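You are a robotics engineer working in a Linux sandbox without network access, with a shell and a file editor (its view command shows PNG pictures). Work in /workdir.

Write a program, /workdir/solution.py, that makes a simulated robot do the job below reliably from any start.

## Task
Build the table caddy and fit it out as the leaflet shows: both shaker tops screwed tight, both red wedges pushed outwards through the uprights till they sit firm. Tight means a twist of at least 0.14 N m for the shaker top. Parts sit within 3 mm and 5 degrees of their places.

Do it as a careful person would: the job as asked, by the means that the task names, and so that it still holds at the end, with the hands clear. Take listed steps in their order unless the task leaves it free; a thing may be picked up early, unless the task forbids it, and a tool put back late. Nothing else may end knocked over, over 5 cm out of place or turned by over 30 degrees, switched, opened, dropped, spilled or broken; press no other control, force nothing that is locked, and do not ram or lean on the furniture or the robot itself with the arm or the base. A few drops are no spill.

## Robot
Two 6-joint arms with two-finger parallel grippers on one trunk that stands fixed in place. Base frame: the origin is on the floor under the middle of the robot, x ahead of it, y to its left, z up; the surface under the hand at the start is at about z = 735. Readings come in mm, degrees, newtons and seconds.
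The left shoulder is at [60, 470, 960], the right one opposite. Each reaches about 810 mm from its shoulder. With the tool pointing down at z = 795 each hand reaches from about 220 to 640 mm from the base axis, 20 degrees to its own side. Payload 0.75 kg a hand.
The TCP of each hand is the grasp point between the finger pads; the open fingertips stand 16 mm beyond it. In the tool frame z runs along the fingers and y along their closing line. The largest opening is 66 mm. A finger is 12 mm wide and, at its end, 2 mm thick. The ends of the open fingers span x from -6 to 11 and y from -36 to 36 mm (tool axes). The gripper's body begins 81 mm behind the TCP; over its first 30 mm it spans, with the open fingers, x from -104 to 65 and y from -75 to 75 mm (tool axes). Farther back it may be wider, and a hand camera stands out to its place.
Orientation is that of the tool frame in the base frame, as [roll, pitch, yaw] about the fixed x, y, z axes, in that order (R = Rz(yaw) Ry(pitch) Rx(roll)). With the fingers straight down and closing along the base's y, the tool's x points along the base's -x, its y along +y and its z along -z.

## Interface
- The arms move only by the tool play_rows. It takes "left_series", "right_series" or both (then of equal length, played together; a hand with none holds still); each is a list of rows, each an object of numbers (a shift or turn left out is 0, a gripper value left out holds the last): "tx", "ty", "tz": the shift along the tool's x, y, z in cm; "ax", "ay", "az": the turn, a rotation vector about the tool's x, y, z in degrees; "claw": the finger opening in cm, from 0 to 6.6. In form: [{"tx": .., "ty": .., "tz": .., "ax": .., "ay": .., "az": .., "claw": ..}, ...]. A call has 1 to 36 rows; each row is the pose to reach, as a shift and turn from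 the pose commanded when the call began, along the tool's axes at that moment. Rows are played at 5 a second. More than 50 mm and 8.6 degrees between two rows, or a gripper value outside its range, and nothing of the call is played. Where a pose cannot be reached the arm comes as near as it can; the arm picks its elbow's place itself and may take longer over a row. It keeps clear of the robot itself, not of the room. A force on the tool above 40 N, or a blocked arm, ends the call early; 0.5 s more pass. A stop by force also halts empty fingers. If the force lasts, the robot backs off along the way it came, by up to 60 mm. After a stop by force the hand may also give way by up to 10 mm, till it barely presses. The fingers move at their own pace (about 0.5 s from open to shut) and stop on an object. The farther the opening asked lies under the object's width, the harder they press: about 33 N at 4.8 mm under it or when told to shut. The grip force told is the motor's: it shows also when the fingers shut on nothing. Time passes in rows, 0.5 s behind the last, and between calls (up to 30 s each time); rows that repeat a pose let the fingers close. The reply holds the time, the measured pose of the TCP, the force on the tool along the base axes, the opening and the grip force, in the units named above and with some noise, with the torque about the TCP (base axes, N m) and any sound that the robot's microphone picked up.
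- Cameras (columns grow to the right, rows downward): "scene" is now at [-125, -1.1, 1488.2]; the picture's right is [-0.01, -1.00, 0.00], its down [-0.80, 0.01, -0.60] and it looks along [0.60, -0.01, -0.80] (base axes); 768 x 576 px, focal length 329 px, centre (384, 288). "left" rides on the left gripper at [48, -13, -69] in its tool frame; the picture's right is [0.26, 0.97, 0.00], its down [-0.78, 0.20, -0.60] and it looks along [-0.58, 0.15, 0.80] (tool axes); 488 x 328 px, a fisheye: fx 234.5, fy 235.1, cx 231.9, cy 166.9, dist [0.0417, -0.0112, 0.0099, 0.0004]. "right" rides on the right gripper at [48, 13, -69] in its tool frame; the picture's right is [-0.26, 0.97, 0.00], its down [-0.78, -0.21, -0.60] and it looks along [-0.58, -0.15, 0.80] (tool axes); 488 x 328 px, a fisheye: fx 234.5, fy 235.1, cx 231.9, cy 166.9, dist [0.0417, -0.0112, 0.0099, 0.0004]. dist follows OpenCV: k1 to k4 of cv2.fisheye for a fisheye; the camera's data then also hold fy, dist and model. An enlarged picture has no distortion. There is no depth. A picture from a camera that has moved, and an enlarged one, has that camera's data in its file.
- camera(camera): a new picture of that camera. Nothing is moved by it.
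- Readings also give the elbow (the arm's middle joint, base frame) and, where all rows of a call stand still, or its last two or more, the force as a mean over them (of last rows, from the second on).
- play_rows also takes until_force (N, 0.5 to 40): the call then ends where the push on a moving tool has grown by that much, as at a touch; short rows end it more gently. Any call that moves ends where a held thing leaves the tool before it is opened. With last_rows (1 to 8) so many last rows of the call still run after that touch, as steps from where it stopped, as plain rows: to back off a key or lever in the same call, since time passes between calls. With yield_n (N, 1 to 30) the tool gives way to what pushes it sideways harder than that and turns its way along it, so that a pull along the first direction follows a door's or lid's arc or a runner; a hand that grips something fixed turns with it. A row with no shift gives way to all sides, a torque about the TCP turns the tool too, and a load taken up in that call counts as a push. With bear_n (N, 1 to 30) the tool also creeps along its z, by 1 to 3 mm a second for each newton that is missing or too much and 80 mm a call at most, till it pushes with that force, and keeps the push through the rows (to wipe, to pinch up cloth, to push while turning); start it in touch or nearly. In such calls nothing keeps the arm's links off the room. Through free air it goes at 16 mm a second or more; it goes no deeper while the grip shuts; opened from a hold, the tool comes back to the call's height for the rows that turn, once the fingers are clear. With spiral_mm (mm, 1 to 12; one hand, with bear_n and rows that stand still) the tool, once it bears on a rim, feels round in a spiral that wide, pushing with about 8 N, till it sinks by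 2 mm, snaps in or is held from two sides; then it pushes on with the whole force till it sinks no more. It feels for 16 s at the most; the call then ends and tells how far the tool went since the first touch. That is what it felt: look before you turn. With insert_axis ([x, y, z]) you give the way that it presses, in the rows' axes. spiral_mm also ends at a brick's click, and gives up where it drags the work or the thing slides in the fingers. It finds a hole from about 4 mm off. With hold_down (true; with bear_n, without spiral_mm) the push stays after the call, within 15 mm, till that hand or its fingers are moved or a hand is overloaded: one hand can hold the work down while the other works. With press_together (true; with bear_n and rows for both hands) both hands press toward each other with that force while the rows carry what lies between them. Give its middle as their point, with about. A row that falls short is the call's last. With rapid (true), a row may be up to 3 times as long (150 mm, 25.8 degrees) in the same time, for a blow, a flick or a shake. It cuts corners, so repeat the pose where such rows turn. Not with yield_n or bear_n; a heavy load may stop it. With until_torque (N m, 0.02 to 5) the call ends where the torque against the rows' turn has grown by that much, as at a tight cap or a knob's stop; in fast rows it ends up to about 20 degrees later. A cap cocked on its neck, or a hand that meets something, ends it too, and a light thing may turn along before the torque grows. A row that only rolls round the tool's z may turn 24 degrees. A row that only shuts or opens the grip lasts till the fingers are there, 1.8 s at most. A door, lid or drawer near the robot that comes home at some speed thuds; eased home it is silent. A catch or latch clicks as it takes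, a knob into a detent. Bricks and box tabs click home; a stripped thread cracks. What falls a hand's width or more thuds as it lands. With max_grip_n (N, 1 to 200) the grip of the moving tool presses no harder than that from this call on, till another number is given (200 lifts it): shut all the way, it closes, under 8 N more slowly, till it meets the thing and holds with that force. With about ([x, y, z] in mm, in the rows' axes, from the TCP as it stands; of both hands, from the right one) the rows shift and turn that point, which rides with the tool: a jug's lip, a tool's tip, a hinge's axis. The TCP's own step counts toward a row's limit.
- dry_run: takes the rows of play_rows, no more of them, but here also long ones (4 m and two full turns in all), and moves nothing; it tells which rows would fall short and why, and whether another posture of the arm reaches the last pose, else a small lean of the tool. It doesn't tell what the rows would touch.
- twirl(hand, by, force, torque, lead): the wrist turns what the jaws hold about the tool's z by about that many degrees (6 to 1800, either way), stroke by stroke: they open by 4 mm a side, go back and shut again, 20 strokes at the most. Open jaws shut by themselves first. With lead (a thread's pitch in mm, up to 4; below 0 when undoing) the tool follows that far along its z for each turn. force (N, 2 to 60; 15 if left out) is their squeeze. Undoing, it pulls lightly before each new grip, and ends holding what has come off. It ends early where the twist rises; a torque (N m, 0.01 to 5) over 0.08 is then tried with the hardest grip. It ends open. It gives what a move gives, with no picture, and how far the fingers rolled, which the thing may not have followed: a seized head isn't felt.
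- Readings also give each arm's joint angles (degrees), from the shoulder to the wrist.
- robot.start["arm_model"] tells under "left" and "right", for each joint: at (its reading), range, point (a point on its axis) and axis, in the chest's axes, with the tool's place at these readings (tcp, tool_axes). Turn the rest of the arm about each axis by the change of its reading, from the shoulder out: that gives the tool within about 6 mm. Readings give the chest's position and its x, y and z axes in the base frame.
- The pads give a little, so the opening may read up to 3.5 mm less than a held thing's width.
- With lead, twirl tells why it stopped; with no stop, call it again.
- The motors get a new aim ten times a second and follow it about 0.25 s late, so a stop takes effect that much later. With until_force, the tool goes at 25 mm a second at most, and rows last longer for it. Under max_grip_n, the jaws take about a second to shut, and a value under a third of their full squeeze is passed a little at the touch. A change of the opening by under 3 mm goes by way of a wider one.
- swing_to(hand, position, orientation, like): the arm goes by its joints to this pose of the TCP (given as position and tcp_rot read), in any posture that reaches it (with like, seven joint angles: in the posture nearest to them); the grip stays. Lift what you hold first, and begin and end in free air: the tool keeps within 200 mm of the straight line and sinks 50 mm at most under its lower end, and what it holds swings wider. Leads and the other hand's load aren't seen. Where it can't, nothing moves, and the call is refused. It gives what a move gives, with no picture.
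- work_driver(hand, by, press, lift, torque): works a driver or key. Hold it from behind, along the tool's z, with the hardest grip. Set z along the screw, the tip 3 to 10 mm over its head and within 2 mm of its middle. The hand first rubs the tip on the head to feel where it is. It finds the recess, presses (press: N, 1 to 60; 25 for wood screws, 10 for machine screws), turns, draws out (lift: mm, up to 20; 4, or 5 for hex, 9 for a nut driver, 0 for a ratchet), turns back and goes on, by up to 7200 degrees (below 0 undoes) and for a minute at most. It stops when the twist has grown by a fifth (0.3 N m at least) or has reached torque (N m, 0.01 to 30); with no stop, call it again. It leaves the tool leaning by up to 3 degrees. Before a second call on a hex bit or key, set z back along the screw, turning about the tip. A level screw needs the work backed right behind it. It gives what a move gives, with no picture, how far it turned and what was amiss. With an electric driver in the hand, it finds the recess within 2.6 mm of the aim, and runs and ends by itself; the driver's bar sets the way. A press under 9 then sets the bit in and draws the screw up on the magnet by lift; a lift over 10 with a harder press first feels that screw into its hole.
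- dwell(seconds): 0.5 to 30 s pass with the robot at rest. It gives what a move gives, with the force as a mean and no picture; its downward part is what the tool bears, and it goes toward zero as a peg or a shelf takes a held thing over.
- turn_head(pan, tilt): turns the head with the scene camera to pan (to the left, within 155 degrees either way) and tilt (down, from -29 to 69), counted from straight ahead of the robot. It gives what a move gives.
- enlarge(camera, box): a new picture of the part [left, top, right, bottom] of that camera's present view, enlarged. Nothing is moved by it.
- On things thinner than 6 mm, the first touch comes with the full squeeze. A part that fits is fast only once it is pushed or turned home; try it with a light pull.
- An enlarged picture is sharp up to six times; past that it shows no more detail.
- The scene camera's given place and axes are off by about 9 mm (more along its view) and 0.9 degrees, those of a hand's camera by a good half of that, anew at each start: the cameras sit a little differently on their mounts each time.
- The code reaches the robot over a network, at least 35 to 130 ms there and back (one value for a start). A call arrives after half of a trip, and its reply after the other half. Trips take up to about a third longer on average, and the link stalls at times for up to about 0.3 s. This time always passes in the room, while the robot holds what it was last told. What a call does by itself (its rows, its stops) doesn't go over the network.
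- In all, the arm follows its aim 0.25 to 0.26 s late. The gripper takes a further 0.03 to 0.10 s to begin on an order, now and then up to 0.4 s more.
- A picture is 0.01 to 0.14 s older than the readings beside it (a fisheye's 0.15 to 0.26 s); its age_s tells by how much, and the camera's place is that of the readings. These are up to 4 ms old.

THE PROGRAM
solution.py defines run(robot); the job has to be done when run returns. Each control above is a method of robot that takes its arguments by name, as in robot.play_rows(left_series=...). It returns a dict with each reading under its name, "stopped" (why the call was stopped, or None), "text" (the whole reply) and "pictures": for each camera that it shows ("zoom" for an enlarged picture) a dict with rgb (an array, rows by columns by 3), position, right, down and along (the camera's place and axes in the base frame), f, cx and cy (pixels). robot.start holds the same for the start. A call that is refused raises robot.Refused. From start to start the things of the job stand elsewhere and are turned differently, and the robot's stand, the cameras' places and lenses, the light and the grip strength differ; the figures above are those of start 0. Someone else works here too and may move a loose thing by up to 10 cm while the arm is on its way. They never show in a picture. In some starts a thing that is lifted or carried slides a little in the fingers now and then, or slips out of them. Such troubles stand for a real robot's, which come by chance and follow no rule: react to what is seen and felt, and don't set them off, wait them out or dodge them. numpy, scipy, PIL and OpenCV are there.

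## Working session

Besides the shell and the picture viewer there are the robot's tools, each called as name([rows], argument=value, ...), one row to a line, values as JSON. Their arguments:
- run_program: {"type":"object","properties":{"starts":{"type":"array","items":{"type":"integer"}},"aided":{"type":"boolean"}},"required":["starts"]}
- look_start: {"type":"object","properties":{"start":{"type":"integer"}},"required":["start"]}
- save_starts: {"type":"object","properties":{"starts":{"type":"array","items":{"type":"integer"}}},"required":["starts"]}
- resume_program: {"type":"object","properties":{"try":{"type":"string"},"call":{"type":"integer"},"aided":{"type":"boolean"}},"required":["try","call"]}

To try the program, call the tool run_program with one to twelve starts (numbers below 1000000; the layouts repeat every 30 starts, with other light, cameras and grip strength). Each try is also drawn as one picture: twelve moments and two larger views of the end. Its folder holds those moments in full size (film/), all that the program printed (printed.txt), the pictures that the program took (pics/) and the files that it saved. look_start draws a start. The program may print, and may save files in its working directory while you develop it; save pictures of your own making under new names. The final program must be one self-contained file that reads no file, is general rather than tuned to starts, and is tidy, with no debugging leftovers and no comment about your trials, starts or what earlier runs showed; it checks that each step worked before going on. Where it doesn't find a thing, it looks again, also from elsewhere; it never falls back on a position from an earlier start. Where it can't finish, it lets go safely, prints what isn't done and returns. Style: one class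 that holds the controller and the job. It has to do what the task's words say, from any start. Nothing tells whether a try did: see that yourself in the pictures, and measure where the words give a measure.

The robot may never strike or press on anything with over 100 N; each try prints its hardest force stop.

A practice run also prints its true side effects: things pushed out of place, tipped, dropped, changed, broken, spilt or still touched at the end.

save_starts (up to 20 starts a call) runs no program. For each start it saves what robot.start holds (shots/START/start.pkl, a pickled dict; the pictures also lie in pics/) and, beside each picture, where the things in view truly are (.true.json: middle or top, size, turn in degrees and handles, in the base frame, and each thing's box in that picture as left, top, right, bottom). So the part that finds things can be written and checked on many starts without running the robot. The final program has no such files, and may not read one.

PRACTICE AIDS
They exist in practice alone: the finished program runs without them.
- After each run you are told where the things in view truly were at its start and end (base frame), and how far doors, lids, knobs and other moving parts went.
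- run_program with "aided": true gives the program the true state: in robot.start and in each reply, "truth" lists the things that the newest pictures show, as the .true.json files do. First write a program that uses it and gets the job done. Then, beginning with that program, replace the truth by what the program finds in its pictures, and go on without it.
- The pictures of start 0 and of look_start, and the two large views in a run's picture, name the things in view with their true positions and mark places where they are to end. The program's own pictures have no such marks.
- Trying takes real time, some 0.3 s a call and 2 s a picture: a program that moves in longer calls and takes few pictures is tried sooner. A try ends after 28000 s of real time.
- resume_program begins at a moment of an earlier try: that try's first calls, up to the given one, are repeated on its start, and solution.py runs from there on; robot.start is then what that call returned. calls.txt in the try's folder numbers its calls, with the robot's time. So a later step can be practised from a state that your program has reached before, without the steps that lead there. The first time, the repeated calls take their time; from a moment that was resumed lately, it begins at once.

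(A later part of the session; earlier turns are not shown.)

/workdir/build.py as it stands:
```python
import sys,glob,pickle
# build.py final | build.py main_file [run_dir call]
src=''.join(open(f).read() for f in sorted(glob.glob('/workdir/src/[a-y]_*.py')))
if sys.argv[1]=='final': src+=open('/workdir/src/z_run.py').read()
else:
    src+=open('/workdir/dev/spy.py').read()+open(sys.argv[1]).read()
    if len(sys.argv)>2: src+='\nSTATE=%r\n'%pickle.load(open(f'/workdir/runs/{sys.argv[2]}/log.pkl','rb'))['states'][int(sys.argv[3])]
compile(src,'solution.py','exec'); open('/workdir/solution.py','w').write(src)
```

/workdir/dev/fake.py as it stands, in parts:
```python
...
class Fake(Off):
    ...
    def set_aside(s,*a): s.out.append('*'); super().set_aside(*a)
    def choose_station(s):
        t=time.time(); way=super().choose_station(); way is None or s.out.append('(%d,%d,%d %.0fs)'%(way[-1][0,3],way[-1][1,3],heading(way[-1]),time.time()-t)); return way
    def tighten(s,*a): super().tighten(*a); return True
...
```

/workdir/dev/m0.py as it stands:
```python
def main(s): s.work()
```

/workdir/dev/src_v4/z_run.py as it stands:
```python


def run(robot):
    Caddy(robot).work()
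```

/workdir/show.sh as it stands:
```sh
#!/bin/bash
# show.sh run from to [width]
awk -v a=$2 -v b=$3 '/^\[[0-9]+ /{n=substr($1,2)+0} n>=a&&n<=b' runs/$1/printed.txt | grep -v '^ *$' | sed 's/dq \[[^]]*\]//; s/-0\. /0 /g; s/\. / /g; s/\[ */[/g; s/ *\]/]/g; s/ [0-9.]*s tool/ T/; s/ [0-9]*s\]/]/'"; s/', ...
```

```bash
cd /workdir && sed -i 's/def choose_station(s):/def choose_station(s,m):/; s/super().choose_station()/super().choose_station(m)/; s/(%d,%d,%d %.0fs)'"'"'%(way/(m%d %d,%d,%d %.0fs)'"'"'%(m,way/' dev/fake.py; export OMP_NUM_THREADS=1; (timeout 500 python3 dev/fake.py "range(0,15)" > /tmp/f1 & timeout 500 python3 dev/fake.py "range(15,30)" > /tmp/f2; wait); cat /tmp/f1 /tmp/f2 | cut -c1-50 ; grep -c FAIL /tmp/f1 /tmp/f2; python3 build.py dev/m0.py
```

```text
0 (m8 413,-20,-90 1s) *Rba0 Rba1 Rup3 Rup2 Lpl4 Lh
1 (m8 395,40,-80 2s) *Rto2 *Lba0 *Rwe2 Lba0 Rup5 R
2 (m8 395,-30,-89 3s) Lba0 Rup3 Rup1 Lpl4 Lho0 Lho
3 Lpl0 (m7 395,-47,-99 2s) *Lho0 *Rba0 Rba0 Rup3 R
4 (m8 395,-30,-90 1s) *Lho0 *Rba0 Lba2 Rup3 Rup1 L
5 (m8 413,-20,-89 1s) *Rsh0 *Rba0 Rba0 Rup3 Rup2 L
6 (m8 395,-30,-90 3s) *Rpo0 *Rba0 Rba0 Rup3 Rup1 L
7 (m8 404,20,-80 3s) *Lba0 Lba0 Rup4 Rup2 Lpl3 Lho
8 (m8 395,-30,-90 3s) *Rto0 *Rba0 Rba1 Rup3 Rup1 L
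9 (m8 395,-30,-90 1s) *Rba0 Lba2 Rup3 Rup1 Lpl4 Lh
10 (m8 395,-30,-90 3s) *Rwe0 *Rba0 Rba0 Rup3 Rup1 
11 (m8 413,20,-90 1s) *Lho0 *Lba0 Lba2 Rup4 Rup2 L
12 (m8 395,-30,-89 3s) *Lba0 Rba0 Rup3 Rup1 Lpl4 L
13 (m8 395,-30,-90 1s) *Lba0 Rba0 Rup3 Rup1 Lpl4 L
14 (m8 395,-30,-90 3s) *Rsh0 *Rwe0 *Lba0 *Rwe0 Lba
15 (m8 395,-30,-90 3s) *Lba0 Rba1 Rup3 Rup1 Lpl4 L
16 (m8 395,-29,-90 3s) *Rba0 Lba1 Rup3 Rup1 Lpl4 L
17 (m8 413,-20,-90 1s) *Rto0 *Rba0 *Rwe1 Rba0 Rup3
18 (m8 404,20,-80 3s) *Rsh0 *Lba0 Lba0 Rup4 Rup2 L
19 (m8 404,20,-80 3s) *Lba0 Lba0 Rup4 Rup2 Lpl3 Lh
20 (m8 413,-20,-90 1s) *Lho0 *Rba0 Rba0 Rup3 Rup2 
21 (m8 413,-20,-90 1s) *Lho0 *Lba2 Rba1 Rup3 Rup2 
22 (m8 395,-30,-90 3s) *Rba0 *Rto4 Rba0 Rup3 Rup1 
23 (m8 395,-30,-90 1s) *Lba0 Rba0 Rup3 Rup1 Lpl4 L
24 Lpl0 (m7 395,-47,-100 2s) *Lho0 *Rba0 Rba0 Rup3
25 (m8 395,-30,-90 3s) *Rto0 *Lba0 Lba0 Rup3 Rup1 
26 (m8 395,-30,-90 3s) *Rto0 *Lba0 Rba0 Rup3 Rup1 
27 (m8 404,20,-80 3s) *Lba0 *Rwe2 Lba0 Rup4 Rup2 L
28 (m8 395,-30,-90 3s) *Rpo0 *Lba0 Rba0 Rup3 Rup1 
29 (m8 395,-30,-89 3s) *Rto0 *Lba0 Rba0 Rup3 Rup1 
/tmp/f1:0
/tmp/f2:0
```

run_program(starts=[33,54,45,46,47,48,49,50,51,52,53,55], aided=true)

```text
start 33: the program ran to its end; ended at 1567 s after 977 calls; force stops 0; side effects: none; picture: runs/035_start33/film.png
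truly, at the start (base frame, mm): caddy base middle [526.0, -109.0, 743.0], turned 13.0 degrees; pierced plate middle [515.0, 200.0, 755.0], turned -90.0 degrees; handle bar middle [337.0, -96.0, 742.0], turned -89.0 degrees; dark upright middle [570.0, -310.0, 852.0], turned -90.0 degrees; red wedge middle [324.0, -332.0, 743.0], turned 42.0 degrees; lacquered holder middle [323.0, 126.0, 794.0], turned -86.0 degrees; spice shaker middle [647.0, -301.0, 772.0], turned -87.0 degrees; dark upright middle [570.0, -390.0, 852.0], turned -90.0 degrees; red wedge middle [470.0, -370.0, 743.0], turned 145.0 degrees; lacquered holder middle [325.0, 271.0, 794.0], turned -87.0 degrees; spice shaker middle [403.0, -482.0, 772.0], turned -21.0 degrees; toothpick pot middle [484.0, -282.0, 766.0], turned -150.0 degrees; shaker top middle [402.0, -310.0, 743.0], turned 177.0 degrees; shaker top middle [487.0, -558.0, 743.0], turned 119.0 degrees
truly, at the end (base frame, mm): caddy base middle [398.0, -39.0, 743.0], turned 86.0 degrees; pierced plate middle [399.0, -39.0, 785.0], turned -94.0 degrees; handle bar middle [399.0, -39.0, 928.0], turned -94.0 degrees; dark upright middle [391.0, -147.0, 850.0], turned 86.0 degrees; red wedge middle [391.0, -141.0, 944.0], turned -95.0 degrees; lacquered holder middle [459.0, 3.0, 810.0], turned -4.0 degrees; spice shaker middle [339.0, -99.0, 788.0], turned 19.0 degrees; dark upright middle [407.0, 68.0, 850.0], turned -94.0 degrees; red wedge middle [406.0, 62.0, 944.0], turned 85.0 degrees; lacquered holder middle [452.0, -88.0, 810.0], turned -95.0 degrees; spice shaker middle [348.0, 32.0, 788.0], turned 128.0 degrees; toothpick pot middle [343.0, -34.0, 782.0], turned 175.0 degrees; shaker top middle [339.0, -99.0, 823.0],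 turned -174.0 degrees; shaker top middle [348.0, 32.0, 823.0], turned -31.0 degrees
                                                                                                                                                                                                                                                                                                                                                                                                                                                                                                                                                                                                                                                                                                                                                                                                                                                                                                                                                                                                                                                                                                                                                                                                                                                                                                                                                                                                                                                                                                                                                                                                                                                                                                                                                                                                                                                                                                                                                                                                                                                                                                                                                                                                                                                                                                                                                                                                           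                                                                     
EVENTS 
END ok up1.6 up0.6 pl1.0 ho0.9 ho0.9 po1.4 sh1.8 sh2.4 to1.8 to2.4 ba1.0 we+0.8(1.2) we+1.7(1.7) wall 2064

start 54: the program ran to its end; ended at 1448 s after 948 calls; force stops 0; side effects: none; picture: runs/035_start54/film.png
truly, at the start (base frame, mm): caddy base middle [493.0, -116.0, 743.0], turned -92.0 degrees; pierced plate middle [515.0, 200.0, 755.0], turned -90.0 degrees; handle bar middle [330.0, -105.0, 742.0], turned -85.0 degrees; dark upright middle [570.0, -310.0, 852.0], turned -90.0 degrees; red wedge middle [549.0, -537.0, 743.0], turned 166.0 degrees; lacquered holder middle [339.0, 124.0, 794.0], turned -146.0 degrees; spice shaker middle [384.0, -405.0, 772.0], turned -48.0 degrees; dark upright middle [570.0, -390.0, 852.0], turned -90.0 degrees; red wedge middle [500.0, -318.0, 743.0], turned -95.0 degrees; lacquered holder middle [348.0, 366.0, 794.0], turned 40.0 degrees; spice shaker middle [656.0, -254.0, 772.0], turned 80.0 degrees; toothpick pot middle [650.0, -471.0, 766.0], turned -145.0 degrees; shaker top middle [711.0, -380.0, 743.0], turned -104.0 degrees; shaker top middle [391.0, -317.0, 743.0], turned -85.0 degrees
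truly, at the end (base frame, mm): caddy base middle [404.0, -40.0, 743.0], turned -101.0 degrees; pierced plate middle [404.0, -40.0, 785.0], turned -102.0 degrees; handle bar middle [403.0, -41.0, 928.0], turned 79.0 degrees; dark upright middle [383.0, -146.0, 850.0], turned -101.0 degrees; red wedge middle [384.0, -141.0, 943.0], turned -102.0 degrees; lacquered holder middle [468.0, -5.0, 810.0], turned 169.0 degrees; spice shaker middle [362.0, 36.0, 788.0], turned 179.0 degrees; dark upright middle [425.0, 65.0, 850.0], turned -101.0 degrees; red wedge middle [424.0, 59.0, 944.0], turned 79.0 degrees; lacquered holder middle [451.0, -96.0, 810.0], turned -101.0 degrees; spice shaker middle [335.0, -92.0, 788.0], turned 137.0 degrees; toothpick pot middle [349.0, -28.0, 782.0], turned -147.0 degrees; shaker top middle [335.0, -92.0, 823.0], turned -54.0 degrees; shaker top middle [362.0, 36.0, 823.0], turned -142.0 degrees
                                                                                                                                                                                                                                                                                                                                                                                                                                                                                                                                                                                                                                                                                                                                                                                                                                                                                                                                                                                                                                                                                                                                                                                                                                                                                                                                                                                                                                                                                                                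                                                                                                                                                                                                                                                                                                                                                                                                                                                                                                                                                                                                                                                                                                                                                                                                                                                                                                                                                                
EVENTS 
END ok up1.1 up0.4 pl0.0 ho1.0 ho0.2 po1.3 sh0.6 sh2.5 to0.7 to2.6 ba1.4 we+0.5(0.9) we+2.5(2.5) wall 1896

start 45: the program ran to its end; ended at 1446 s after 907 calls; force stops 0; side effects: none; picture: runs/035_start45/film.png
truly, at the start (base frame, mm): caddy base middle [525.0, -14.0, 743.0], turned -88.0 degrees; pierced plate middle [515.0, 300.0, 755.0], turned -90.0 degrees; handle bar middle [342.0, 74.0, 742.0], turned 95.0 degrees; dark upright middle [570.0, -210.0, 852.0], turned -90.0 degrees; red wedge middle [326.0, -461.0, 743.0], turned 158.0 degrees; lacquered holder middle [351.0, 302.0, 794.0], turned -109.0 degrees; spice shaker middle [405.0, -270.0, 772.0], turned 49.0 degrees; dark upright middle [570.0, -290.0, 852.0], turned -90.0 degrees; red wedge middle [300.0, -313.0, 743.0], turned -60.0 degrees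; lacquered holder middle [311.0, 439.0, 794.0], turned 170.0 degrees; spice shaker middle [748.0, -314.0, 772.0], turned 83.0 degrees; toothpick pot middle [478.0, -419.0, 766.0], turned 5.0 degrees; shaker top middle [496.0, -242.0, 743.0], turned 61.0 degrees; shaker top middle [357.0, -353.0, 743.0], turned 95.0 degrees
truly, at the end (base frame, mm): caddy base middle [407.0, 18.0, 743.0], turned -78.0 degrees; pierced plate middle [408.0, 19.0, 785.0], turned -78.0 degrees; handle bar middle [407.0, 18.0, 928.0], turned -78.0 degrees; dark upright middle [429.0, -87.0, 850.0], turned -78.0 degrees; red wedge middle [385.0, 117.0, 944.0], turned 102.0 degrees; lacquered holder middle [453.0, 76.0, 810.0], turned 12.0 degrees; spice shaker middle [338.0, 72.0, 788.0], turned -75.0 degrees; dark upright middle [384.0, 123.0, 850.0], turned -78.0 degrees; red wedge middle [428.0, -81.0, 944.0], turned -79.0 degrees; lacquered holder middle [472.0, -14.0, 810.0], turned -168.0 degrees; spice shaker middle [367.0, -57.0, 788.0], turned -90.0 degrees; toothpick pot middle [352.0, 7.0, 782.0], turned 7.0 degrees; shaker top middle [338.0, 72.0, 823.0], turned 28.0 degrees; shaker top middle [367.0, -57.0, 823.0], turned 31.0 degrees
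                                                                                                                                                                                                                                                                                                                                                                                                                                                                                                                                                                                                                                                                                                                                                                                                                                                                                                                                                                                                                                                                                                                                                                                                                                                                                                                                                                                                                                                                                                                                                                                                                                                                                                                                                                                                                                                                                                                                                                                                                                                                                                                                                                                                                                                                                                                                                                                              
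EVENTS 433 LOST shaker top ; 435 the shaker top is not where it was ['pick', 'take_hold',
END ok up0.8 up0.8 pl1.4 ho1.2 ho1.2 po0.7 sh1.2 sh1.6 to1.2 to1.6 ba0.0 we+0.9(1.3) we+0.7(0.7) wall 1902

start 46: the program ran to its end; ended at 1522 s after 987 calls; force stops 0; side effects: none; picture: runs/035_start46/film.png
truly, at the start (base frame, mm): caddy base middle [519.0, -28.0, 743.0], turned -92.0 degrees; pierced plate middle [515.0, 300.0, 755.0], turned -90.0 degrees; handle bar middle [358.0, 6.0, 742.0], turned -82.0 degrees; dark upright middle [570.0, -210.0, 852.0], turned -90.0 degrees; red wedge middle [384.0, -355.0, 743.0], turned 24.0 degrees; lacquered holder middle [359.0, 263.0, 794.0], turned 97.0 degrees; spice shaker middle [410.0, -457.0, 772.0], turned 45.0 degrees; dark upright middle [570.0, -290.0, 852.0], turned -90.0 degrees; red wedge middle [288.0, -459.0, 743.0], turned -124.0 degrees; lacquered holder middle [325.0, 367.0, 794.0], turned -77.0 degrees; spice shaker middle [636.0, -219.0, 772.0], turned -60.0 degrees; toothpick pot middle [360.0, -275.0, 766.0], turned -125.0 degrees; shaker top middle [309.0, -199.0, 743.0], turned -172.0 degrees; shaker top middle [690.0, -326.0, 743.0], turned -115.0 degrees
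truly, at the end (base frame, mm): caddy base middle [394.0, -29.0, 743.0], turned -88.0 degrees; pierced plate middle [395.0, -29.0, 785.0], turned -88.0 degrees; handle bar middle [395.0, -29.0, 928.0], turned -88.0 degrees; dark upright middle [398.0, -136.0, 850.0], turned -88.0 degrees; red wedge middle [397.0, -131.0, 943.0], turned -88.0 degrees; lacquered holder middle [451.0, 19.0, 810.0], turned 1.0 degrees; spice shaker middle [337.0, 36.0, 788.0], turned 100.0 degrees; dark upright middle [391.0, 79.0, 850.0], turned -88.0 degrees; red wedge middle [391.0, 73.0, 944.0], turned 90.0 degrees; lacquered holder middle [454.0, -73.0, 810.0], turned -89.0 degrees; spice shaker middle [340.0, -97.0, 788.0], turned -56.0 degrees; toothpick pot middle [339.0, -30.0, 782.0], turned 119.0 degrees; shaker top middle [337.0, 36.0, 823.0], turned -180.0 degrees; shaker top middle [340.0, -97.0, 823.0], turned -125.0 degrees
                                                                                                                                                                                                                                                                                                                                                                                                                                                                                                                                                                                                                                                                                                                                                                                                                                                                                                                                                                                                                                                                                                                                                                                                                                                                                                                                                                                                                                                                                                                       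                                                                                                                                                                                                                                                                                                                                                                                                                                                                                                                                                                                                                                                                                                                                           
EVENTS 88 play_rows stopped in row 8 (right hand): the held thing l ; 88 the right arm stopped: stopped in row 8 (right hand): the ; 311 LOST holder ; 313 the holder is not where it was ['pick', 'take_hold', 're
END ok up0.8 up1.0 pl1.0 ho1.6 ho1.4 po1.4 sh1.6 sh0.3 to1.6 to0.5 ba1.0 we+1.5(1.6)/2 we+1.5(1.6) wall 1980

start 47: the program ran to its end; ended at 1428 s after 963 calls; force stops 0; side effects: none; picture: runs/035_start47/film.png
truly, at the start (base frame, mm): caddy base middle [542.0, -45.0, 743.0], turned -84.0 degrees; pierced plate middle [565.0, 250.0, 755.0], turned -90.0 degrees; handle bar middle [366.0, -15.0, 742.0], turned -89.0 degrees; dark upright middle [620.0, -260.0, 852.0], turned -90.0 degrees; red wedge middle [411.0, -403.0, 743.0], turned 29.0 degrees; lacquered holder middle [382.0, 277.0, 794.0], turned -118.0 degrees; spice shaker middle [532.0, -274.0, 772.0], turned 142.0 degrees; dark upright middle [620.0, -340.0, 852.0], turned -90.0 degrees; red wedge middle [547.0, -212.0, 743.0], turned -165.0 degrees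; lacquered holder middle [450.0, 461.0, 794.0], turned -64.0 degrees; spice shaker middle [530.0, -488.0, 772.0], turned -10.0 degrees; toothpick pot middle [547.0, -397.0, 766.0], turned -124.0 degrees; shaker top middle [445.0, -233.0, 743.0], turned 42.0 degrees; shaker top middle [420.0, -329.0, 743.0], turned 40.0 degrees
truly, at the end (base frame, mm): caddy base middle [428.0, -19.0, 743.0], turned -100.0 degrees; pierced plate middle [428.0, -19.0, 785.0], turned -100.0 degrees; handle bar middle [427.0, -19.0, 928.0], turned 80.0 degrees; dark upright middle [409.0, -125.0, 850.0], turned -100.0 degrees; red wedge middle [410.0, -119.0, 943.0], turned -100.0 degrees; lacquered holder middle [475.0, -75.0, 810.0], turned -10.0 degrees; spice shaker middle [362.0, -73.0, 788.0], turned -74.0 degrees; dark upright middle [447.0, 87.0, 850.0], turned -100.0 degrees; red wedge middle [446.0, 81.0, 943.0], turned 79.0 degrees; lacquered holder middle [491.0, 16.0, 810.0], turned -10.0 degrees; spice shaker middle [385.0, 56.0, 788.0], turned 26.0 degrees; toothpick pot middle [372.0, -9.0, 782.0], turned -48.0 degrees; shaker top middle [362.0, -73.0, 823.0], turned 163.0 degrees; shaker top middle [385.0, 56.0, 823.0], turned 59.0 degrees
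                                                                                                                                                                                                                                                                                                                                                                                                                                                                                                                                                                                                                                                                                                                                                                                                                                                                                                                                                                                                                                                                                                                                                                                                                                                                                                                                                                                                                                                                                                                                                                                                                                                                                                                                                                                                                                                                                                                                                                                                                                                                                                                                                                                                                                                                                                                                                                                                                    
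EVENTS 378 the toothpick pot is not where it was ['pick', 'take_hol
END ok up0.4 up0.4 pl0.0 ho1.2 ho1.4 po0.9 sh0.7 sh1.4 to0.8 to1.4 ba1.0 we+1.1(1.2) we+1.1(1.2) wall 1876

start 48: the program ran to its end; ended at 1454 s after 959 calls; force stops 0; side effects: none; picture: runs/035_start48/film.png
truly, at the start (base frame, mm): caddy base middle [490.0, 44.0, 743.0], turned -87.0 degrees; pierced plate middle [515.0, 350.0, 755.0], turned -90.0 degrees; handle bar middle [324.0, 81.0, 742.0], turned -84.0 degrees; dark upright middle [570.0, -160.0, 852.0], turned -90.0 degrees; red wedge middle [296.0, -165.0, 743.0], turned 13.0 degrees; lacquered holder middle [346.0, 299.0, 794.0], turned -85.0 degrees; spice shaker middle [286.0, -105.0, 772.0], turned 20.0 degrees; dark upright middle [570.0, -240.0, 852.0], turned -90.0 degrees; red wedge middle [644.0, -96.0, 743.0], turned -148.0 degrees; lacquered holder middle [352.0, 457.0, 794.0], turned 15.0 degrees; spice shaker middle [635.0, -160.0, 772.0], turned -72.0 degrees; toothpick pot middle [493.0, -298.0, 766.0], turned -120.0 degrees; shaker top middle [380.0, -380.0, 743.0], turned 116.0 degrees; shaker top middle [522.0, -396.0, 743.0], turned 131.0 degrees
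truly, at the end (base frame, mm): caddy base middle [395.0, 34.0, 743.0], turned -78.0 degrees; pierced plate middle [395.0, 35.0, 785.0], turned -78.0 degrees; handle bar middle [395.0, 34.0, 928.0], turned 102.0 degrees; dark upright middle [417.0, -71.0, 850.0], turned -78.0 degrees; red wedge middle [374.0, 133.0, 944.0], turned 102.0 degrees; lacquered holder middle [460.0, 2.0, 810.0], turned 101.0 degrees; spice shaker middle [327.0, 89.0, 788.0], turned 5.0 degrees; dark upright middle [372.0, 139.0, 850.0], turned -78.0 degrees; red wedge middle [416.0, -66.0, 943.0], turned -78.0 degrees; lacquered holder middle [441.0, 92.0, 810.0], turned -169.0 degrees; spice shaker middle [355.0, -41.0, 788.0], turned 36.0 degrees; toothpick pot middle [340.0, 24.0, 782.0], turned 111.0 degrees; shaker top middle [327.0, 89.0, 823.0], turned 171.0 degrees; shaker top middle [355.0, -41.0, 823.0], turned -44.0 degrees
                                                                                                                                                                                                                                                                                                                                                                                                                                                                                                                                                                                                                                                                                                                                                                                                                                                                                                                                                                                                                                                                                                                                                                                                                                                                                                                                                                                                                                                                                                                              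                                                                                                                                                                                                                                                                                                                                                                                                                                                                                                                                                                                                                                                                                                                                                                                                                                                                                      
EVENTS 758 play_rows None | left hand out of reach, approached as f
END ok up0.8 up0.8 pl1.0 ho1.2 ho1.2 po1.7 sh2.1 sh1.6 to2.2 to1.6 ba0.0 we+0.7(0.7) we+1.7(1.7) wall 1885

start 49: the program ran to its end; ended at 1497 s after 992 calls; force stops 0; side effects: none; picture: runs/035_start49/film.png
truly, at the start (base frame, mm): caddy base middle [477.0, 51.0, 743.0], turned -89.0 degrees; pierced plate middle [515.0, 350.0, 755.0], turned -90.0 degrees; handle bar middle [335.0, 50.0, 742.0], turned -90.0 degrees; dark upright middle [570.0, -160.0, 852.0], turned -90.0 degrees; red wedge middle [455.0, -261.0, 743.0], turned -12.0 degrees; lacquered holder middle [323.0, 277.0, 794.0], turned 169.0 degrees; spice shaker middle [439.0, -171.0, 772.0], turned 159.0 degrees; dark upright middle [570.0, -240.0, 852.0], turned -90.0 degrees; red wedge middle [309.0, -390.0, 743.0], turned -171.0 degrees; lacquered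 holder middle [322.0, 382.0, 794.0], turned -166.0 degrees; spice shaker middle [555.0, -334.0, 772.0], turned 135.0 degrees; toothpick pot middle [437.0, -440.0, 766.0], turned -139.0 degrees; shaker top middle [277.0, -60.0, 743.0], turned 109.0 degrees; shaker top middle [320.0, -273.0, 743.0], turned 11.0 degrees
truly, at the end (base frame, mm): caddy base middle [401.0, 12.0, 743.0], turned -78.0 degrees; pierced plate middle [402.0, 12.0, 785.0], turned -78.0 degrees; handle bar middle [402.0, 11.0, 928.0], turned 102.0 degrees; dark upright middle [424.0, -94.0, 850.0], turned -78.0 degrees; red wedge middle [381.0, 111.0, 944.0], turned 101.0 degrees; lacquered holder middle [466.0, -22.0, 810.0], turned 12.0 degrees; spice shaker middle [361.0, -64.0, 788.0], turned 117.0 degrees; dark upright middle [380.0, 117.0, 850.0], turned -78.0 degrees; red wedge middle [423.0, -89.0, 943.0], turned -77.0 degrees; lacquered holder middle [448.0, 68.0, 810.0], turned -78.0 degrees; spice shaker middle [333.0, 65.0, 788.0], turned -171.0 degrees; toothpick pot middle [347.0, 1.0, 782.0], turned -168.0 degrees; shaker top middle [361.0, -64.0, 823.0], turned 18.0 degrees; shaker top middle [333.0, 65.0, 823.0], turned -172.0 degrees
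                                                                                                                                                                                                                                                                                                                                                                                                                                                                                                                                                                                                                                                                                                                                                                                                                                                                                                                                                                                                                                                                                                                                                                                                                                                                                                                                                                                                                                                                                                                                                                                                                                                                                                                                                                                                                                                                                                                                                                                                                                                                                                                                                                                                                                                                                                                                                                                           
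EVENTS 350 LOST toothpick pot ; 352 the toothpick pot is not where it was ['pick', 'take_hol
END ok up1.6 up0.7 pl1.0 ho1.2 ho0.9 po1.0 sh0.5 sh1.1 to0.6 to1.1 ba1.4 we+0.5(1.1) we+2.9(2.9) wall 1896

start 50: the program ran to its end; ended at 1450 s after 946 calls; force stops 0; side effects: none; picture: runs/035_start50/film.png
truly, at the start (base frame, mm): caddy base middle [543.0, -54.0, 743.0], turned -91.0 degrees; pierced plate middle [565.0, 250.0, 755.0], turned -90.0 degrees; handle bar middle [343.0, -43.0, 742.0], turned -88.0 degrees; dark upright middle [620.0, -260.0, 852.0], turned -90.0 degrees; red wedge middle [489.0, -323.0, 743.0], turned 73.0 degrees; lacquered holder middle [379.0, 159.0, 794.0], turned 129.0 degrees; spice shaker middle [448.0, -485.0, 772.0], turned 131.0 degrees; dark upright middle [620.0, -340.0, 852.0], turned -90.0 degrees; red wedge middle [420.0, -327.0, 743.0], turned -4.0 degrees; lacquered holder middle [422.0, 432.0, 794.0], turned 2.0 degrees; spice shaker middle [348.0, -475.0, 772.0], turned 149.0 degrees; toothpick pot middle [714.0, -409.0, 766.0], turned -99.0 degrees; shaker top middle [391.0, -262.0, 743.0], turned -129.0 degrees; shaker top middle [640.0, -457.0, 743.0], turned 89.0 degrees
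truly, at the end (base frame, mm): caddy base middle [432.0, -25.0, 743.0], turned -101.0 degrees; pierced plate middle [431.0, -26.0, 785.0], turned -101.0 degrees; handle bar middle [431.0, -26.0, 928.0], turned -101.0 degrees; dark upright middle [411.0, -131.0, 850.0], turned -101.0 degrees; red wedge middle [451.0, 75.0, 943.0], turned 78.0 degrees; lacquered holder middle [496.0, 9.0, 810.0], turned 169.0 degrees; spice shaker middle [364.0, -79.0, 788.0], turned -81.0 degrees; dark upright middle [452.0, 80.0, 850.0], turned -101.0 degrees; red wedge middle [413.0, -126.0, 943.0], turned -99.0 degrees; lacquered holder middle [479.0, -81.0, 810.0], turned 169.0 degrees; spice shaker middle [389.0, 50.0, 788.0], turned -167.0 degrees; toothpick pot middle [376.0, -15.0, 782.0], turned -142.0 degrees; shaker top middle [389.0, 50.0, 823.0], turned -99.0 degrees; shaker top middle [364.0, -79.0, 823.0], turned 62.0 degrees
                                                                                                                                                                                                                                                                                                                                                                                                                                                                                                                                                                                                                                                                                                                                                                                                                                                                                                                                                                                                                                                                                                                                                                                                                                                                                                                                                                                                                                                                                                                  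                                                                                                                                                                                                                                                                                                                                                                                                                                                                                                                                                                                                                                                                                                                                                                                                                                                                                                                                                            
EVENTS 
END ok up1.2 up0.4 pl1.4 ho0.8 ho0.2 po1.2 sh0.8 sh0.4 to0.8 to0.5 ba1.4 we+1.3(1.4) we+2.3(2.4)/2 wall 1870

start 51: the program ran to its end; ended at 1394 s after 923 calls; force stops 0; side effects: none; picture: runs/035_start51/film.png
truly, at the start (base frame, mm): caddy base middle [565.0, -30.0, 743.0], turned -86.0 degrees; pierced plate middle [565.0, 250.0, 755.0], turned -90.0 degrees; handle bar middle [395.0, -77.0, 742.0], turned -93.0 degrees; dark upright middle [620.0, -260.0, 852.0], turned -90.0 degrees; red wedge middle [629.0, -460.0, 743.0], turned -58.0 degrees; lacquered holder middle [393.0, 115.0, 794.0], turned 8.0 degrees; spice shaker middle [556.0, -471.0, 772.0], turned 7.0 degrees; dark upright middle [620.0, -340.0, 852.0], turned -90.0 degrees; red wedge middle [380.0, -288.0, 743.0], turned -47.0 degrees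; lacquered holder middle [391.0, 364.0, 794.0], turned 106.0 degrees; spice shaker middle [403.0, -390.0, 772.0], turned -82.0 degrees; toothpick pot middle [589.0, -555.0, 766.0], turned -86.0 degrees; shaker top middle [699.0, -332.0, 743.0], turned -61.0 degrees; shaker top middle [411.0, -524.0, 743.0], turned 151.0 degrees
truly, at the end (base frame, mm): caddy base middle [414.0, -32.0, 743.0], turned -92.0 degrees; pierced plate middle [415.0, -32.0, 785.0], turned -92.0 degrees; handle bar middle [414.0, -33.0, 928.0], turned 88.0 degrees; dark upright middle [410.0, -140.0, 850.0], turned -92.0 degrees; red wedge middle [418.0, 69.0, 944.0], turned 87.0 degrees; lacquered holder middle [469.0, -79.0, 810.0], turned 178.0 degrees; spice shaker middle [361.0, 37.0, 788.0], turned -85.0 degrees; dark upright middle [418.0, 75.0, 850.0], turned -92.0 degrees; red wedge middle [410.0, -135.0, 943.0], turned -93.0 degrees; lacquered holder middle [473.0, 13.0, 810.0], turned -2.0 degrees; spice shaker middle [356.0, -95.0, 788.0], turned 129.0 degrees; toothpick pot middle [358.0, -29.0, 782.0], turned 71.0 degrees; shaker top middle [356.0, -95.0, 823.0], turned 13.0 degrees; shaker top middle [361.0, 37.0, 823.0], turned -161.0 degrees
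                                                                                                                                                                                                                                                                                                                                                                                                                                                                                                                                                                                                                                                                                                                                                                                                                                                                                                                                                                                                                                                                                                                                                                                                                                                                                                                                                                                                                                                                                                                                                                                                                                                                                                                                                                                                                                                                                                                                                                                                                                                                                                                                                                                                                                                                                                                                                                                                  
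EVENTS 408 LOST shaker ; 410 the shaker is not where it was ['pick', 'take_hold', 're
END ok up1.0 up0.2 pl1.0 ho1.1 ho1.0 po1.0 sh1.3 sh1.0 to1.3 to1.1 ba1.0 we+0.6(0.7) we+2.6(2.6) wall 1858

start 52: the program ran to its end; ended at 1555 s after 966 calls; force stops 0; side effects: none; picture: runs/035_start52/film.png
truly, at the start (base frame, mm): caddy base middle [504.0, 7.0, 743.0], turned -88.0 degrees; pierced plate middle [515.0, 300.0, 755.0], turned -90.0 degrees; handle bar middle [337.0, -17.0, 742.0], turned 100.0 degrees; dark upright middle [570.0, -210.0, 852.0], turned -90.0 degrees; red wedge middle [706.0, -321.0, 743.0], turned -133.0 degrees; lacquered holder middle [317.0, 262.0, 794.0], turned 158.0 degrees; spice shaker middle [360.0, -417.0, 772.0], turned 94.0 degrees; dark upright middle [570.0, -290.0, 852.0], turned -90.0 degrees; red wedge middle [434.0, -426.0, 743.0], turned -116.0 degrees; lacquered holder middle [441.0, 507.0, 794.0], turned -71.0 degrees; spice shaker middle [569.0, -412.0, 772.0], turned 163.0 degrees; toothpick pot middle [443.0, -215.0, 766.0], turned 55.0 degrees; shaker top middle [647.0, -94.0, 743.0], turned 177.0 degrees; shaker top middle [368.0, -334.0, 743.0], turned -126.0 degrees
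truly, at the end (base frame, mm): caddy base middle [407.0, 16.0, 743.0], turned -78.0 degrees; pierced plate middle [408.0, 15.0, 785.0], turned -78.0 degrees; handle bar middle [407.0, 15.0, 928.0], turned -78.0 degrees; dark upright middle [429.0, -90.0, 850.0], turned -78.0 degrees; red wedge middle [428.0, -85.0, 943.0], turned -78.0 degrees; lacquered holder middle [473.0, -18.0, 810.0], turned -168.0 degrees; spice shaker middle [367.0, -61.0, 788.0], turned 64.0 degrees; dark upright middle [385.0, 121.0, 850.0], turned -78.0 degrees; red wedge middle [387.0, 111.0, 944.0], turned 101.0 degrees; lacquered holder middle [454.0, 72.0, 810.0], turned 102.0 degrees; spice shaker middle [339.0, 68.0, 788.0], turned 17.0 degrees; toothpick pot middle [352.0, 4.0, 782.0], turned -16.0 degrees; shaker top middle [339.0, 68.0, 823.0], turned 141.0 degrees; shaker top middle [367.0, -61.0, 823.0], turned -23.0 degrees
                                                                                                                                                                                                                                                                                                                                                                                                                                                                                                                                                                                                                                                                                                                                                                                                                                                                                                                                                                                                                                                                                                                                                                                                                                                                                                                                                                                                                                                                                                                            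                                                                                                                                                                                                                                                                                                                                                                                                                                                                                                                                                                                                                                                                                                                                                                                                                                                                                                                                                    
EVENTS 
END ok up0.8 up0.6 pl1.4 ho1.2 ho1.1 po0.4 sh1.0 sh1.3 to1.1 to1.4 ba1.0 we-3.4(3.4) we+2.7(2.7) wall 2031

start 53: the program ran to its end; ended at 525 s after 353 calls; force stops 0; side effects: none; picture: runs/035_start53/film.png
truly, at the start (base frame, mm): caddy base middle [521.0, -29.0, 743.0], turned -90.0 degrees; pierced plate middle [515.0, 250.0, 755.0], turned -90.0 degrees; handle bar middle [305.0, 2.0, 742.0], turned -86.0 degrees; dark upright middle [570.0, -260.0, 852.0], turned -90.0 degrees; red wedge middle [472.0, -337.0, 743.0], turned -84.0 degrees; lacquered holder middle [332.0, 209.0, 794.0], turned -125.0 degrees; spice shaker middle [376.0, -335.0, 772.0], turned -135.0 degrees; dark upright middle [570.0, -340.0, 852.0], turned -90.0 degrees; red wedge middle [675.0, -261.0, 743.0], turned 126.0 degrees; lacquered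 holder middle [335.0, 359.0, 794.0], turned 67.0 degrees; spice shaker middle [684.0, -343.0, 772.0], turned -72.0 degrees; toothpick pot middle [756.0, -305.0, 766.0], turned 62.0 degrees; shaker top middle [476.0, -522.0, 743.0], turned 40.0 degrees; shaker top middle [389.0, -430.0, 743.0], turned -143.0 degrees
truly, at the end (base frame, mm): caddy base middle [403.0, -27.0, 743.0], turned -91.0 degrees; pierced plate middle [523.0, 250.0, 755.0], turned -90.0 degrees; handle bar middle [615.0, -556.0, 742.0], turned 37.0 degrees; dark upright middle [401.0, -135.0, 850.0], turned 89.0 degrees; red wedge middle [472.0, -337.0, 743.0], turned -84.0 degrees; lacquered holder middle [332.0, 209.0, 794.0], turned -125.0 degrees; spice shaker middle [376.0, -335.0, 772.0], turned -135.0 degrees; dark upright middle [405.0, 81.0, 850.0], turned -91.0 degrees; red wedge middle [675.0, -261.0, 743.0], turned 126.0 degrees; lacquered holder middle [335.0, 359.0, 794.0], turned 67.0 degrees; spice shaker middle [684.0, -343.0, 772.0], turned -72.0 degrees; toothpick pot middle [756.0, -305.0, 766.0], turned 62.0 degrees; shaker top middle [476.0, -522.0, 743.0], turned 40.0 degrees; shaker top middle [389.0, -430.0, 743.0], turned -143.0 degrees
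                                                                                                                                                                                                                                                                                                                                                                                                                                                                                                                                                                                                                                                                                                                                                                                                                                                                                                                                                                                                                                                                                                                                                                                                                                                                                                                                                                                                                                                                                                                                                                                                                                                                                                                                                                                                                                                                                                                                                                                                                                                                                                  
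EVENTS 198 the left arm's goal is out of reach ['travel'] ; 228 the left arm's goal is out of reach ['travel'] ; 255 the left arm's goal is out of reach ['travel'] ; 283 the left arm's goal is out of reach ['travel'] ; 311 the left arm's goal is out of reach ['travel'] ; 337 the left arm's goal is out of reach ['travel']
END pierced plate up0.1 up0.1 pl303.4 ho230.9/34 ho310.7/34 po495.3 sh376.3 sh245.4 to478.5 to350.1 ba599.5/52 we-409.2(461.5)/173 we+208.2(298.2)/7 wall 651

start 55: the program ran to its end; ended at 1480 s after 938 calls; force stops 0; side effects: none; picture: runs/035_start55/film.png
truly, at the start (base frame, mm): caddy base middle [526.0, 11.0, 743.0], turned -99.0 degrees; pierced plate middle [515.0, 300.0, 755.0], turned -90.0 degrees; handle bar middle [336.0, 7.0, 742.0], turned -90.0 degrees; dark upright middle [570.0, -210.0, 852.0], turned -90.0 degrees; red wedge middle [476.0, -253.0, 743.0], turned -166.0 degrees; lacquered holder middle [322.0, 220.0, 794.0], turned 72.0 degrees; spice shaker middle [528.0, -475.0, 772.0], turned 38.0 degrees; dark upright middle [570.0, -290.0, 852.0], turned -90.0 degrees; red wedge middle [495.0, -395.0, 743.0], turned -128.0 degrees; lacquered holder middle [344.0, 339.0, 794.0], turned -66.0 degrees; spice shaker middle [670.0, -184.0, 772.0], turned 5.0 degrees; toothpick pot middle [384.0, -509.0, 766.0], turned -20.0 degrees; shaker top middle [265.0, -112.0, 743.0], turned -141.0 degrees; shaker top middle [401.0, -295.0, 743.0], turned -20.0 degrees
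truly, at the end (base frame, mm): caddy base middle [393.0, -34.0, 743.0], turned -89.0 degrees; pierced plate middle [393.0, -33.0, 785.0], turned -89.0 degrees; handle bar middle [393.0, -34.0, 928.0], turned 91.0 degrees; dark upright middle [395.0, -141.0, 850.0], turned 91.0 degrees; red wedge middle [395.0, -136.0, 943.0], turned -89.0 degrees; lacquered holder middle [450.0, -78.0, 810.0], turned 91.0 degrees; spice shaker middle [335.0, 32.0, 788.0], turned 99.0 degrees; dark upright middle [391.0, 74.0, 850.0], turned -89.0 degrees; red wedge middle [391.0, 68.0, 944.0], turned 91.0 degrees; lacquered holder middle [448.0, 13.0, 810.0], turned 91.0 degrees; spice shaker middle [339.0, -99.0, 788.0], turned -142.0 degrees; toothpick pot middle [336.0, -34.0, 782.0], turned -5.0 degrees; shaker top middle [335.0, 32.0, 823.0], turned 136.0 degrees; shaker top middle [339.0, -99.0, 823.0], turned 74.0 degrees
                                                                                                                                                                                                                                                                                                                                                                                                                                                                                                                                                                                                                                                                                                                                                                                                                                                                                                                                                                                                                                                                                                                                                                                                                                                                                                                                                                                                                                                                                                                             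                                                                                                                                                                                                                                                                                                                                                                                                                                                                                                                                                                                                                                                                                                                                                                                                                                                                                       
EVENTS 863 the wedge is not where it was ['pick', 'take_hold', 'rea
END ok up0.1 up1.0 pl1.0 ho1.2 ho1.3 po1.4 sh1.3 sh2.1 to1.3 to2.2 ba0.0 we+1.5(1.5) we+1.5(1.5) wall 1919
```

```bash
cd /workdir && for r in runs/035_*; do echo $r $(grep SEEN $r/printed.txt | tail -1 | grep -oE "(upright|bar|wedge) \[[^]]*\] t[0-9.]*" | tr -s ' '); done; ./show.sh 035_start52 780 966 210 | grep -vE "drive|TRUTH|SEEN" | sed -E 's/\| (base|upright|pierced plate|holder|toothpick pot|shaker|shaker top|handle bar) m[^|]*//g' | awk '/install left wedge/{p=1} p' | head -60
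```

```text
runs/035_start33 bar [ 0.6 0.1 186. ] t0.3 upright [108.5 0.5 1. ] t0.2 upright [-108. 0.1 1. ] t0.1 wedge [-101. 0.5 200.1] t0.5 wedge [102.2 0.1 200.1] t1.5
runs/035_start45 bar [ 0.4 0.7 186.1] t0.3 upright [108. 0.2 1. ] t0.2 upright [-107.6 0.2 1.1] t0.1 wedge [101.8 0.8 200.1] t0.2 wedge [-101.3 0.3 200.2] t0.3
runs/035_start46 bar [ -0.2 0.1 186.1] t0.2 upright [108.1 0.4 1.1] t0.2 upright [-108.3 0.7 1.1] t0.3 wedge [-101.7 -0. 200.1] t1.2 wedge [102.1 -0.3 200.1] t0.2
runs/035_start47 bar [ 0.3 -0.6 186. ] t0.1 upright [108. -0. 1.1] t0.1 upright [-108.3 0. 1. ] t0.2 wedge [101.4 0.2 200.2] t0.2 wedge [-102.1 0.1 200.1] t0.3
runs/035_start48 bar [ 0.7 0.4 186. ] t0.2 upright [108.2 0.4 1. ] t0.0 upright [-108. 0.4 1.1] t0.2 wedge [-101. -0.2 200.2] t0.3 wedge [102.7 0.3 200.3] t0.3
runs/035_start49 bar [ 0.3 0.9 186. ] t0.4 upright [107.9 0.6 1. ] t0.0 upright [-107.7 0.2 1.1] t0.3 wedge [-101. 0.5 200.1] t0.2 wedge [102.2 0.5 200. ] t0.4
runs/035_start50 bar [ 0.1 -0.1 186. ] t0.2 upright [107.8 0.5 1.1] t0.1 upright [-108.3 0.3 1. ] t0.1 wedge [101.6 -0.3 200.3] t0.3 wedge [-102.2 0.2 200.4] t0.2
runs/035_start51 bar [ 0.6 0.1 186.1] t0.1 upright [108. 0.4 1.1] t0.1 upright [-108.1 0.5 1.1] t0.3 wedge [102. -0.4 200.3] t0.2 wedge [-101.1 -0.1 200.6] t0.1
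runs/035_start52 bar [ 0.3 -0.1 186. ] t0.2 upright [107.9 0.4 1. ] t0.1 upright [-108.2 0.3 1.1] t0.2 wedge [-98. 0. 200.2] t0.3 wedge [102.2 0.1 200.2] t0.4
runs/035_start53 upright [108.2 -0.2 0.9] t0.0 upright [-108.2 0.2 1.2] t0.1
runs/035_start54 bar [ 0.6 -0.3 186. ] t0.2 upright [107.9 0. 1.1] t0.1 upright [-107.9 0.2 1. ] t0.1 wedge [-101.1 0.3 200.1] t0.0 wedge [102.2 -0.3 200.3] t0.3
runs/035_start55 bar [ 0.6 0. 186. ] t0.3 upright [108.2 0.1 1. ] t0.1 upright [-108. 0.7 1. ] t0.1 wedge [-101.2 0.3 200.1] t0.7 wedge [102.2 0.1 200. ] t0.3
[839] >> install left wedge
[842] measure [sss] m0.99 n186 s1.4 0.0s 
[842] measure [sss] m1.00 n114 s0.3 0.0s | wedge m1.00 n114 [0 0.1 0 0 0 -0.2]
[842] measure [sss] m1.00 n76 s0.6 0.0s | wedge m1.00 n76 [0.2 -0.4 0 0 0 0.5]
[842] >> pick wedge
[845] measure [sr] m0.95 n302 s1.7 T [-0.1 -0.2 -0.1 0.1 0.1 0] | wedge m0.94 n186 [-0.1 -0.1 0 0 0 -0.1]
[852] grip 0 w 8.7 F 32.9
[855] measure [sr] m0.95 n213 s1.1 T [0 -0.2 0 0.1 0 0] | wedge m0.98 n124 [0.3 -0.6 0.3 -0.3 -1.1 0]
[859] measure [sr] m0.95 n1038 s4.3 T [0.1 0.1 0.1 -0.1 -0.1 0.1] | wedge m1.00 n127 [0.1 0.2 0.1 0.3 -0.8 0.3] | pierce
[859] >> fit_in right left wedge
[863] measure [sr] m0.94 n1140 s4.9 T [0 0.2 -0.4 0 -0.1 0] | wedge m0.94 n127 [0.1 0.3 -0.4 0.1 -0.1 -0.2] | pierced pl
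[871] measure [sr] m0.95 n966 s2.9 T [0.1 -0.1 0.1 0 -0.1 0] | wedge m0.97 n108 [-0.2 0 0.5 0.8 0.2 0.7] | pierced pl
[874] measure [sr] m0.96 n870 s2.2 T [-0.3 0.1 0.2 -0.1 0 0] | wedge m0.99 n102 [0 -0.1 0 -0.6 -0.1 -0.6] 
[874] >> release right
[875] grip 28.0 w 27.8 F 0.1
[878] measure [sr] m0.94 n1127 s2.1 T [-0.3 -0.3 0.4 0 0.1 0] | wedge m0.95 n150 [-0.1 -0.1 -0.6 0.3 0.3 -0.9] 
[878] enrol left wedge True [2.4 1.5]
[883] measure [sl] m0.94 n1349 s4.2 T [0.2 0.3 -0.3 0.1 -0.1 0] | wedge m0.95 n167 [0.4 0.2 -0.4 0.6 -0.5 0.5] | pierced pla
[889] grip 45 w 45.1 F 0.4
[890] grip 43 w 43.2 F 0.1
[891] grip 42 w 42.3 F 0.5
[892] grip 41 w 42.1 F 1.2
[893] grip 40 w 41.4 F 4.0
[893] >> release left
[897] measure [sl] m0.94 n1320 s3.5 T [-0.3 -0.4 -0.3 0 0 0] | wedge m0.98 n166 [-0.4 3.1 0.1 0 0 0] 
[897] >> install right wedge
[900] measure [sss] m1.00 n181 s1.6 0.0s 
[900] measure [sss] m0.99 n219 s0.2 0.0s | wedge m0.99 n219 [-0.1 -0.1 0 0 0 0.1]
[900] >> pick wedge
[904] measure [sr] m0.95 n248 s1.1 T [0.1 -0.1 0.1 -0.1 0 0] | wedge m0.97 n211 [0 0 0 0.1 0 0]
[911] grip 0 w 8.7 F 33.2
[914] measure [sr] m0.99 n153 s2.8 T [0.1 -0.2 0.1 0 0 0] | wedge m0.99 n126 [1.7 -0.9 0.7 1.5 1.4 1.6]
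[917] measure [sr] m0.92 n1507 s4.0 T [0.1 0.1 0.1 0.1 0.1 0] | wedge m0.94 n151 [0.2 0.2 0.2 0.3 -0.5 -0.2] 
[917] >> fit_in right right wedge
[920] measure [sr] m0.93 n1520 s3.8 T [0 -0.3 0 0 0 0] | wedge m0.95 n151 [-0.1 -0.2 -0.1 0.2 0.2 0] 
[925] measure [sr] m0.95 n1448 s4.0 T [0 0 0.1 0 0 0] | wedge m0.93 n140 [-0.1 0 0.2 -0.7 0.6 0.2] 
[926] >> rub right
[930] measure [sr] m0.86 n1365 s4.6 T [0 -0.2 -0.1 0 0 0] | wedge m0.82 n127 [-0.1 -0.4 0.1 -0.3 0.2 -0.2] | pierced
[930] >> release right
[931] grip 28.0 w 27.8 F 0.0
[934] measure [sr] m0.94 n1845 s8.3 T [-0.3 0.2 0.2 0 -0.1 -0.1] | wedge m0.95 n145 [-2.7 9.8 -3.1 0 -0.2 3.3] | holder 
[934] enrol right wedge True [13.6 3.3]
[939] measure [sr] m0.96 n1505 s3.7 T [-0.1 0 -0.3 0.1 -0.1 0] | wedge m0.95 n147 [0.1 0 -0.2 0.1 0.3 0.1] | pierced pl
[944] grip 45 w 44.9 F 0.1
[945] grip 43 w 42.6 F 0.0
[946] grip 42 w 42.6 F 0.3
[947] grip 41 w 41.4 F 2.9
[947] >> release right
[951] measure [sr] m0.91 n1493 s4.0 T [0.2 -0.3 -0.2 0 0 0.1] | wedge m0.47 n149 [1.6 -0.4 2.1 -1 -0.6 -2.8] | pierced pla
[951] measure [sr] m0.95 n1474 s4.3 T [0.1 -0.3 -0.2 0 0 0.1] | wedge m0.96 n127 [4.9 -15.6 -0.2 0 0 -2.8] | pierce
[951] >> inspect
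[954] measure [s] m0.95 n1970 s7.5 0.5s 
[955] measure [s] m0.95 n1511 s3.1 0.5s 
[956] measure [s] m0.95 n1563 s2.4 0.6s | sh
[957] measure [s] m0.95 n2008 s4.4 0.5s 
[958] measure [s] m0.95 n1369 s2.8 0.5s 
[959] measure [s] m0.95 n1790 s3.0 0.5s 
[960] measure [s] m0.95 n1294 s1.8 0.4s 
[961] measure [s] m0.94 n1402 s3.7 0.4s 
[962] measure [s] m0.96 n1221 s2.4 0.5s 
```

```bash
cd /workdir && ./show.sh 035_start53 183 200 210 | grep -v "sss"
```

```text
[183] TRUTH base [403 -27 735.] -91 | upright [108 -0.1] z1.0 y-180 t0 | upright [-108 0.1] z1.0 y0 t0
[183] SEEN | upright [108 -0.2 1.3] t0.1 | upright [-108.2 0.4 1] t0.1
[183] >> install pierced plate
[186] >> pick pierced plate
[190] measure [sl] m0.90 n959 s0.6 T [-0.2 0.2 -0.1 0 0 0] | pierced plate m0.90 n959 [0 0 0.1 0 0 0]
[194] drive l 6 contact err [-1 -0.3 -2.6 0.2 0 0] F [-4.6, 1.8, 3.4] T [0.08, -0.03, 0.13] w 45.5
[195] grip 0 w 26.9 F 19.9
[198] measure [sl] m0.92 n701 s3.3 T [0.2 -0.1 0.2 0 0 0] | pierced plate m0.92 n701 [2 -0.1 -9 0.2 -11.1 -0.2]
pierced plate: the left arms goal is out of reach
[198] >> recover
[198] !! the left arms goal is out of reach [travel]
[199] TRUTH base [403 -27 735.] -91 | upright [108 -0.1] z1.0 y-180 t0 | upright [-108 0.1] z1.0 y0 t0
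[199] SEEN | upright [108 -0.2 1.3] t0.1 | upright [-108.2 0.4 1] t0.1
[199] >> set_down left
```

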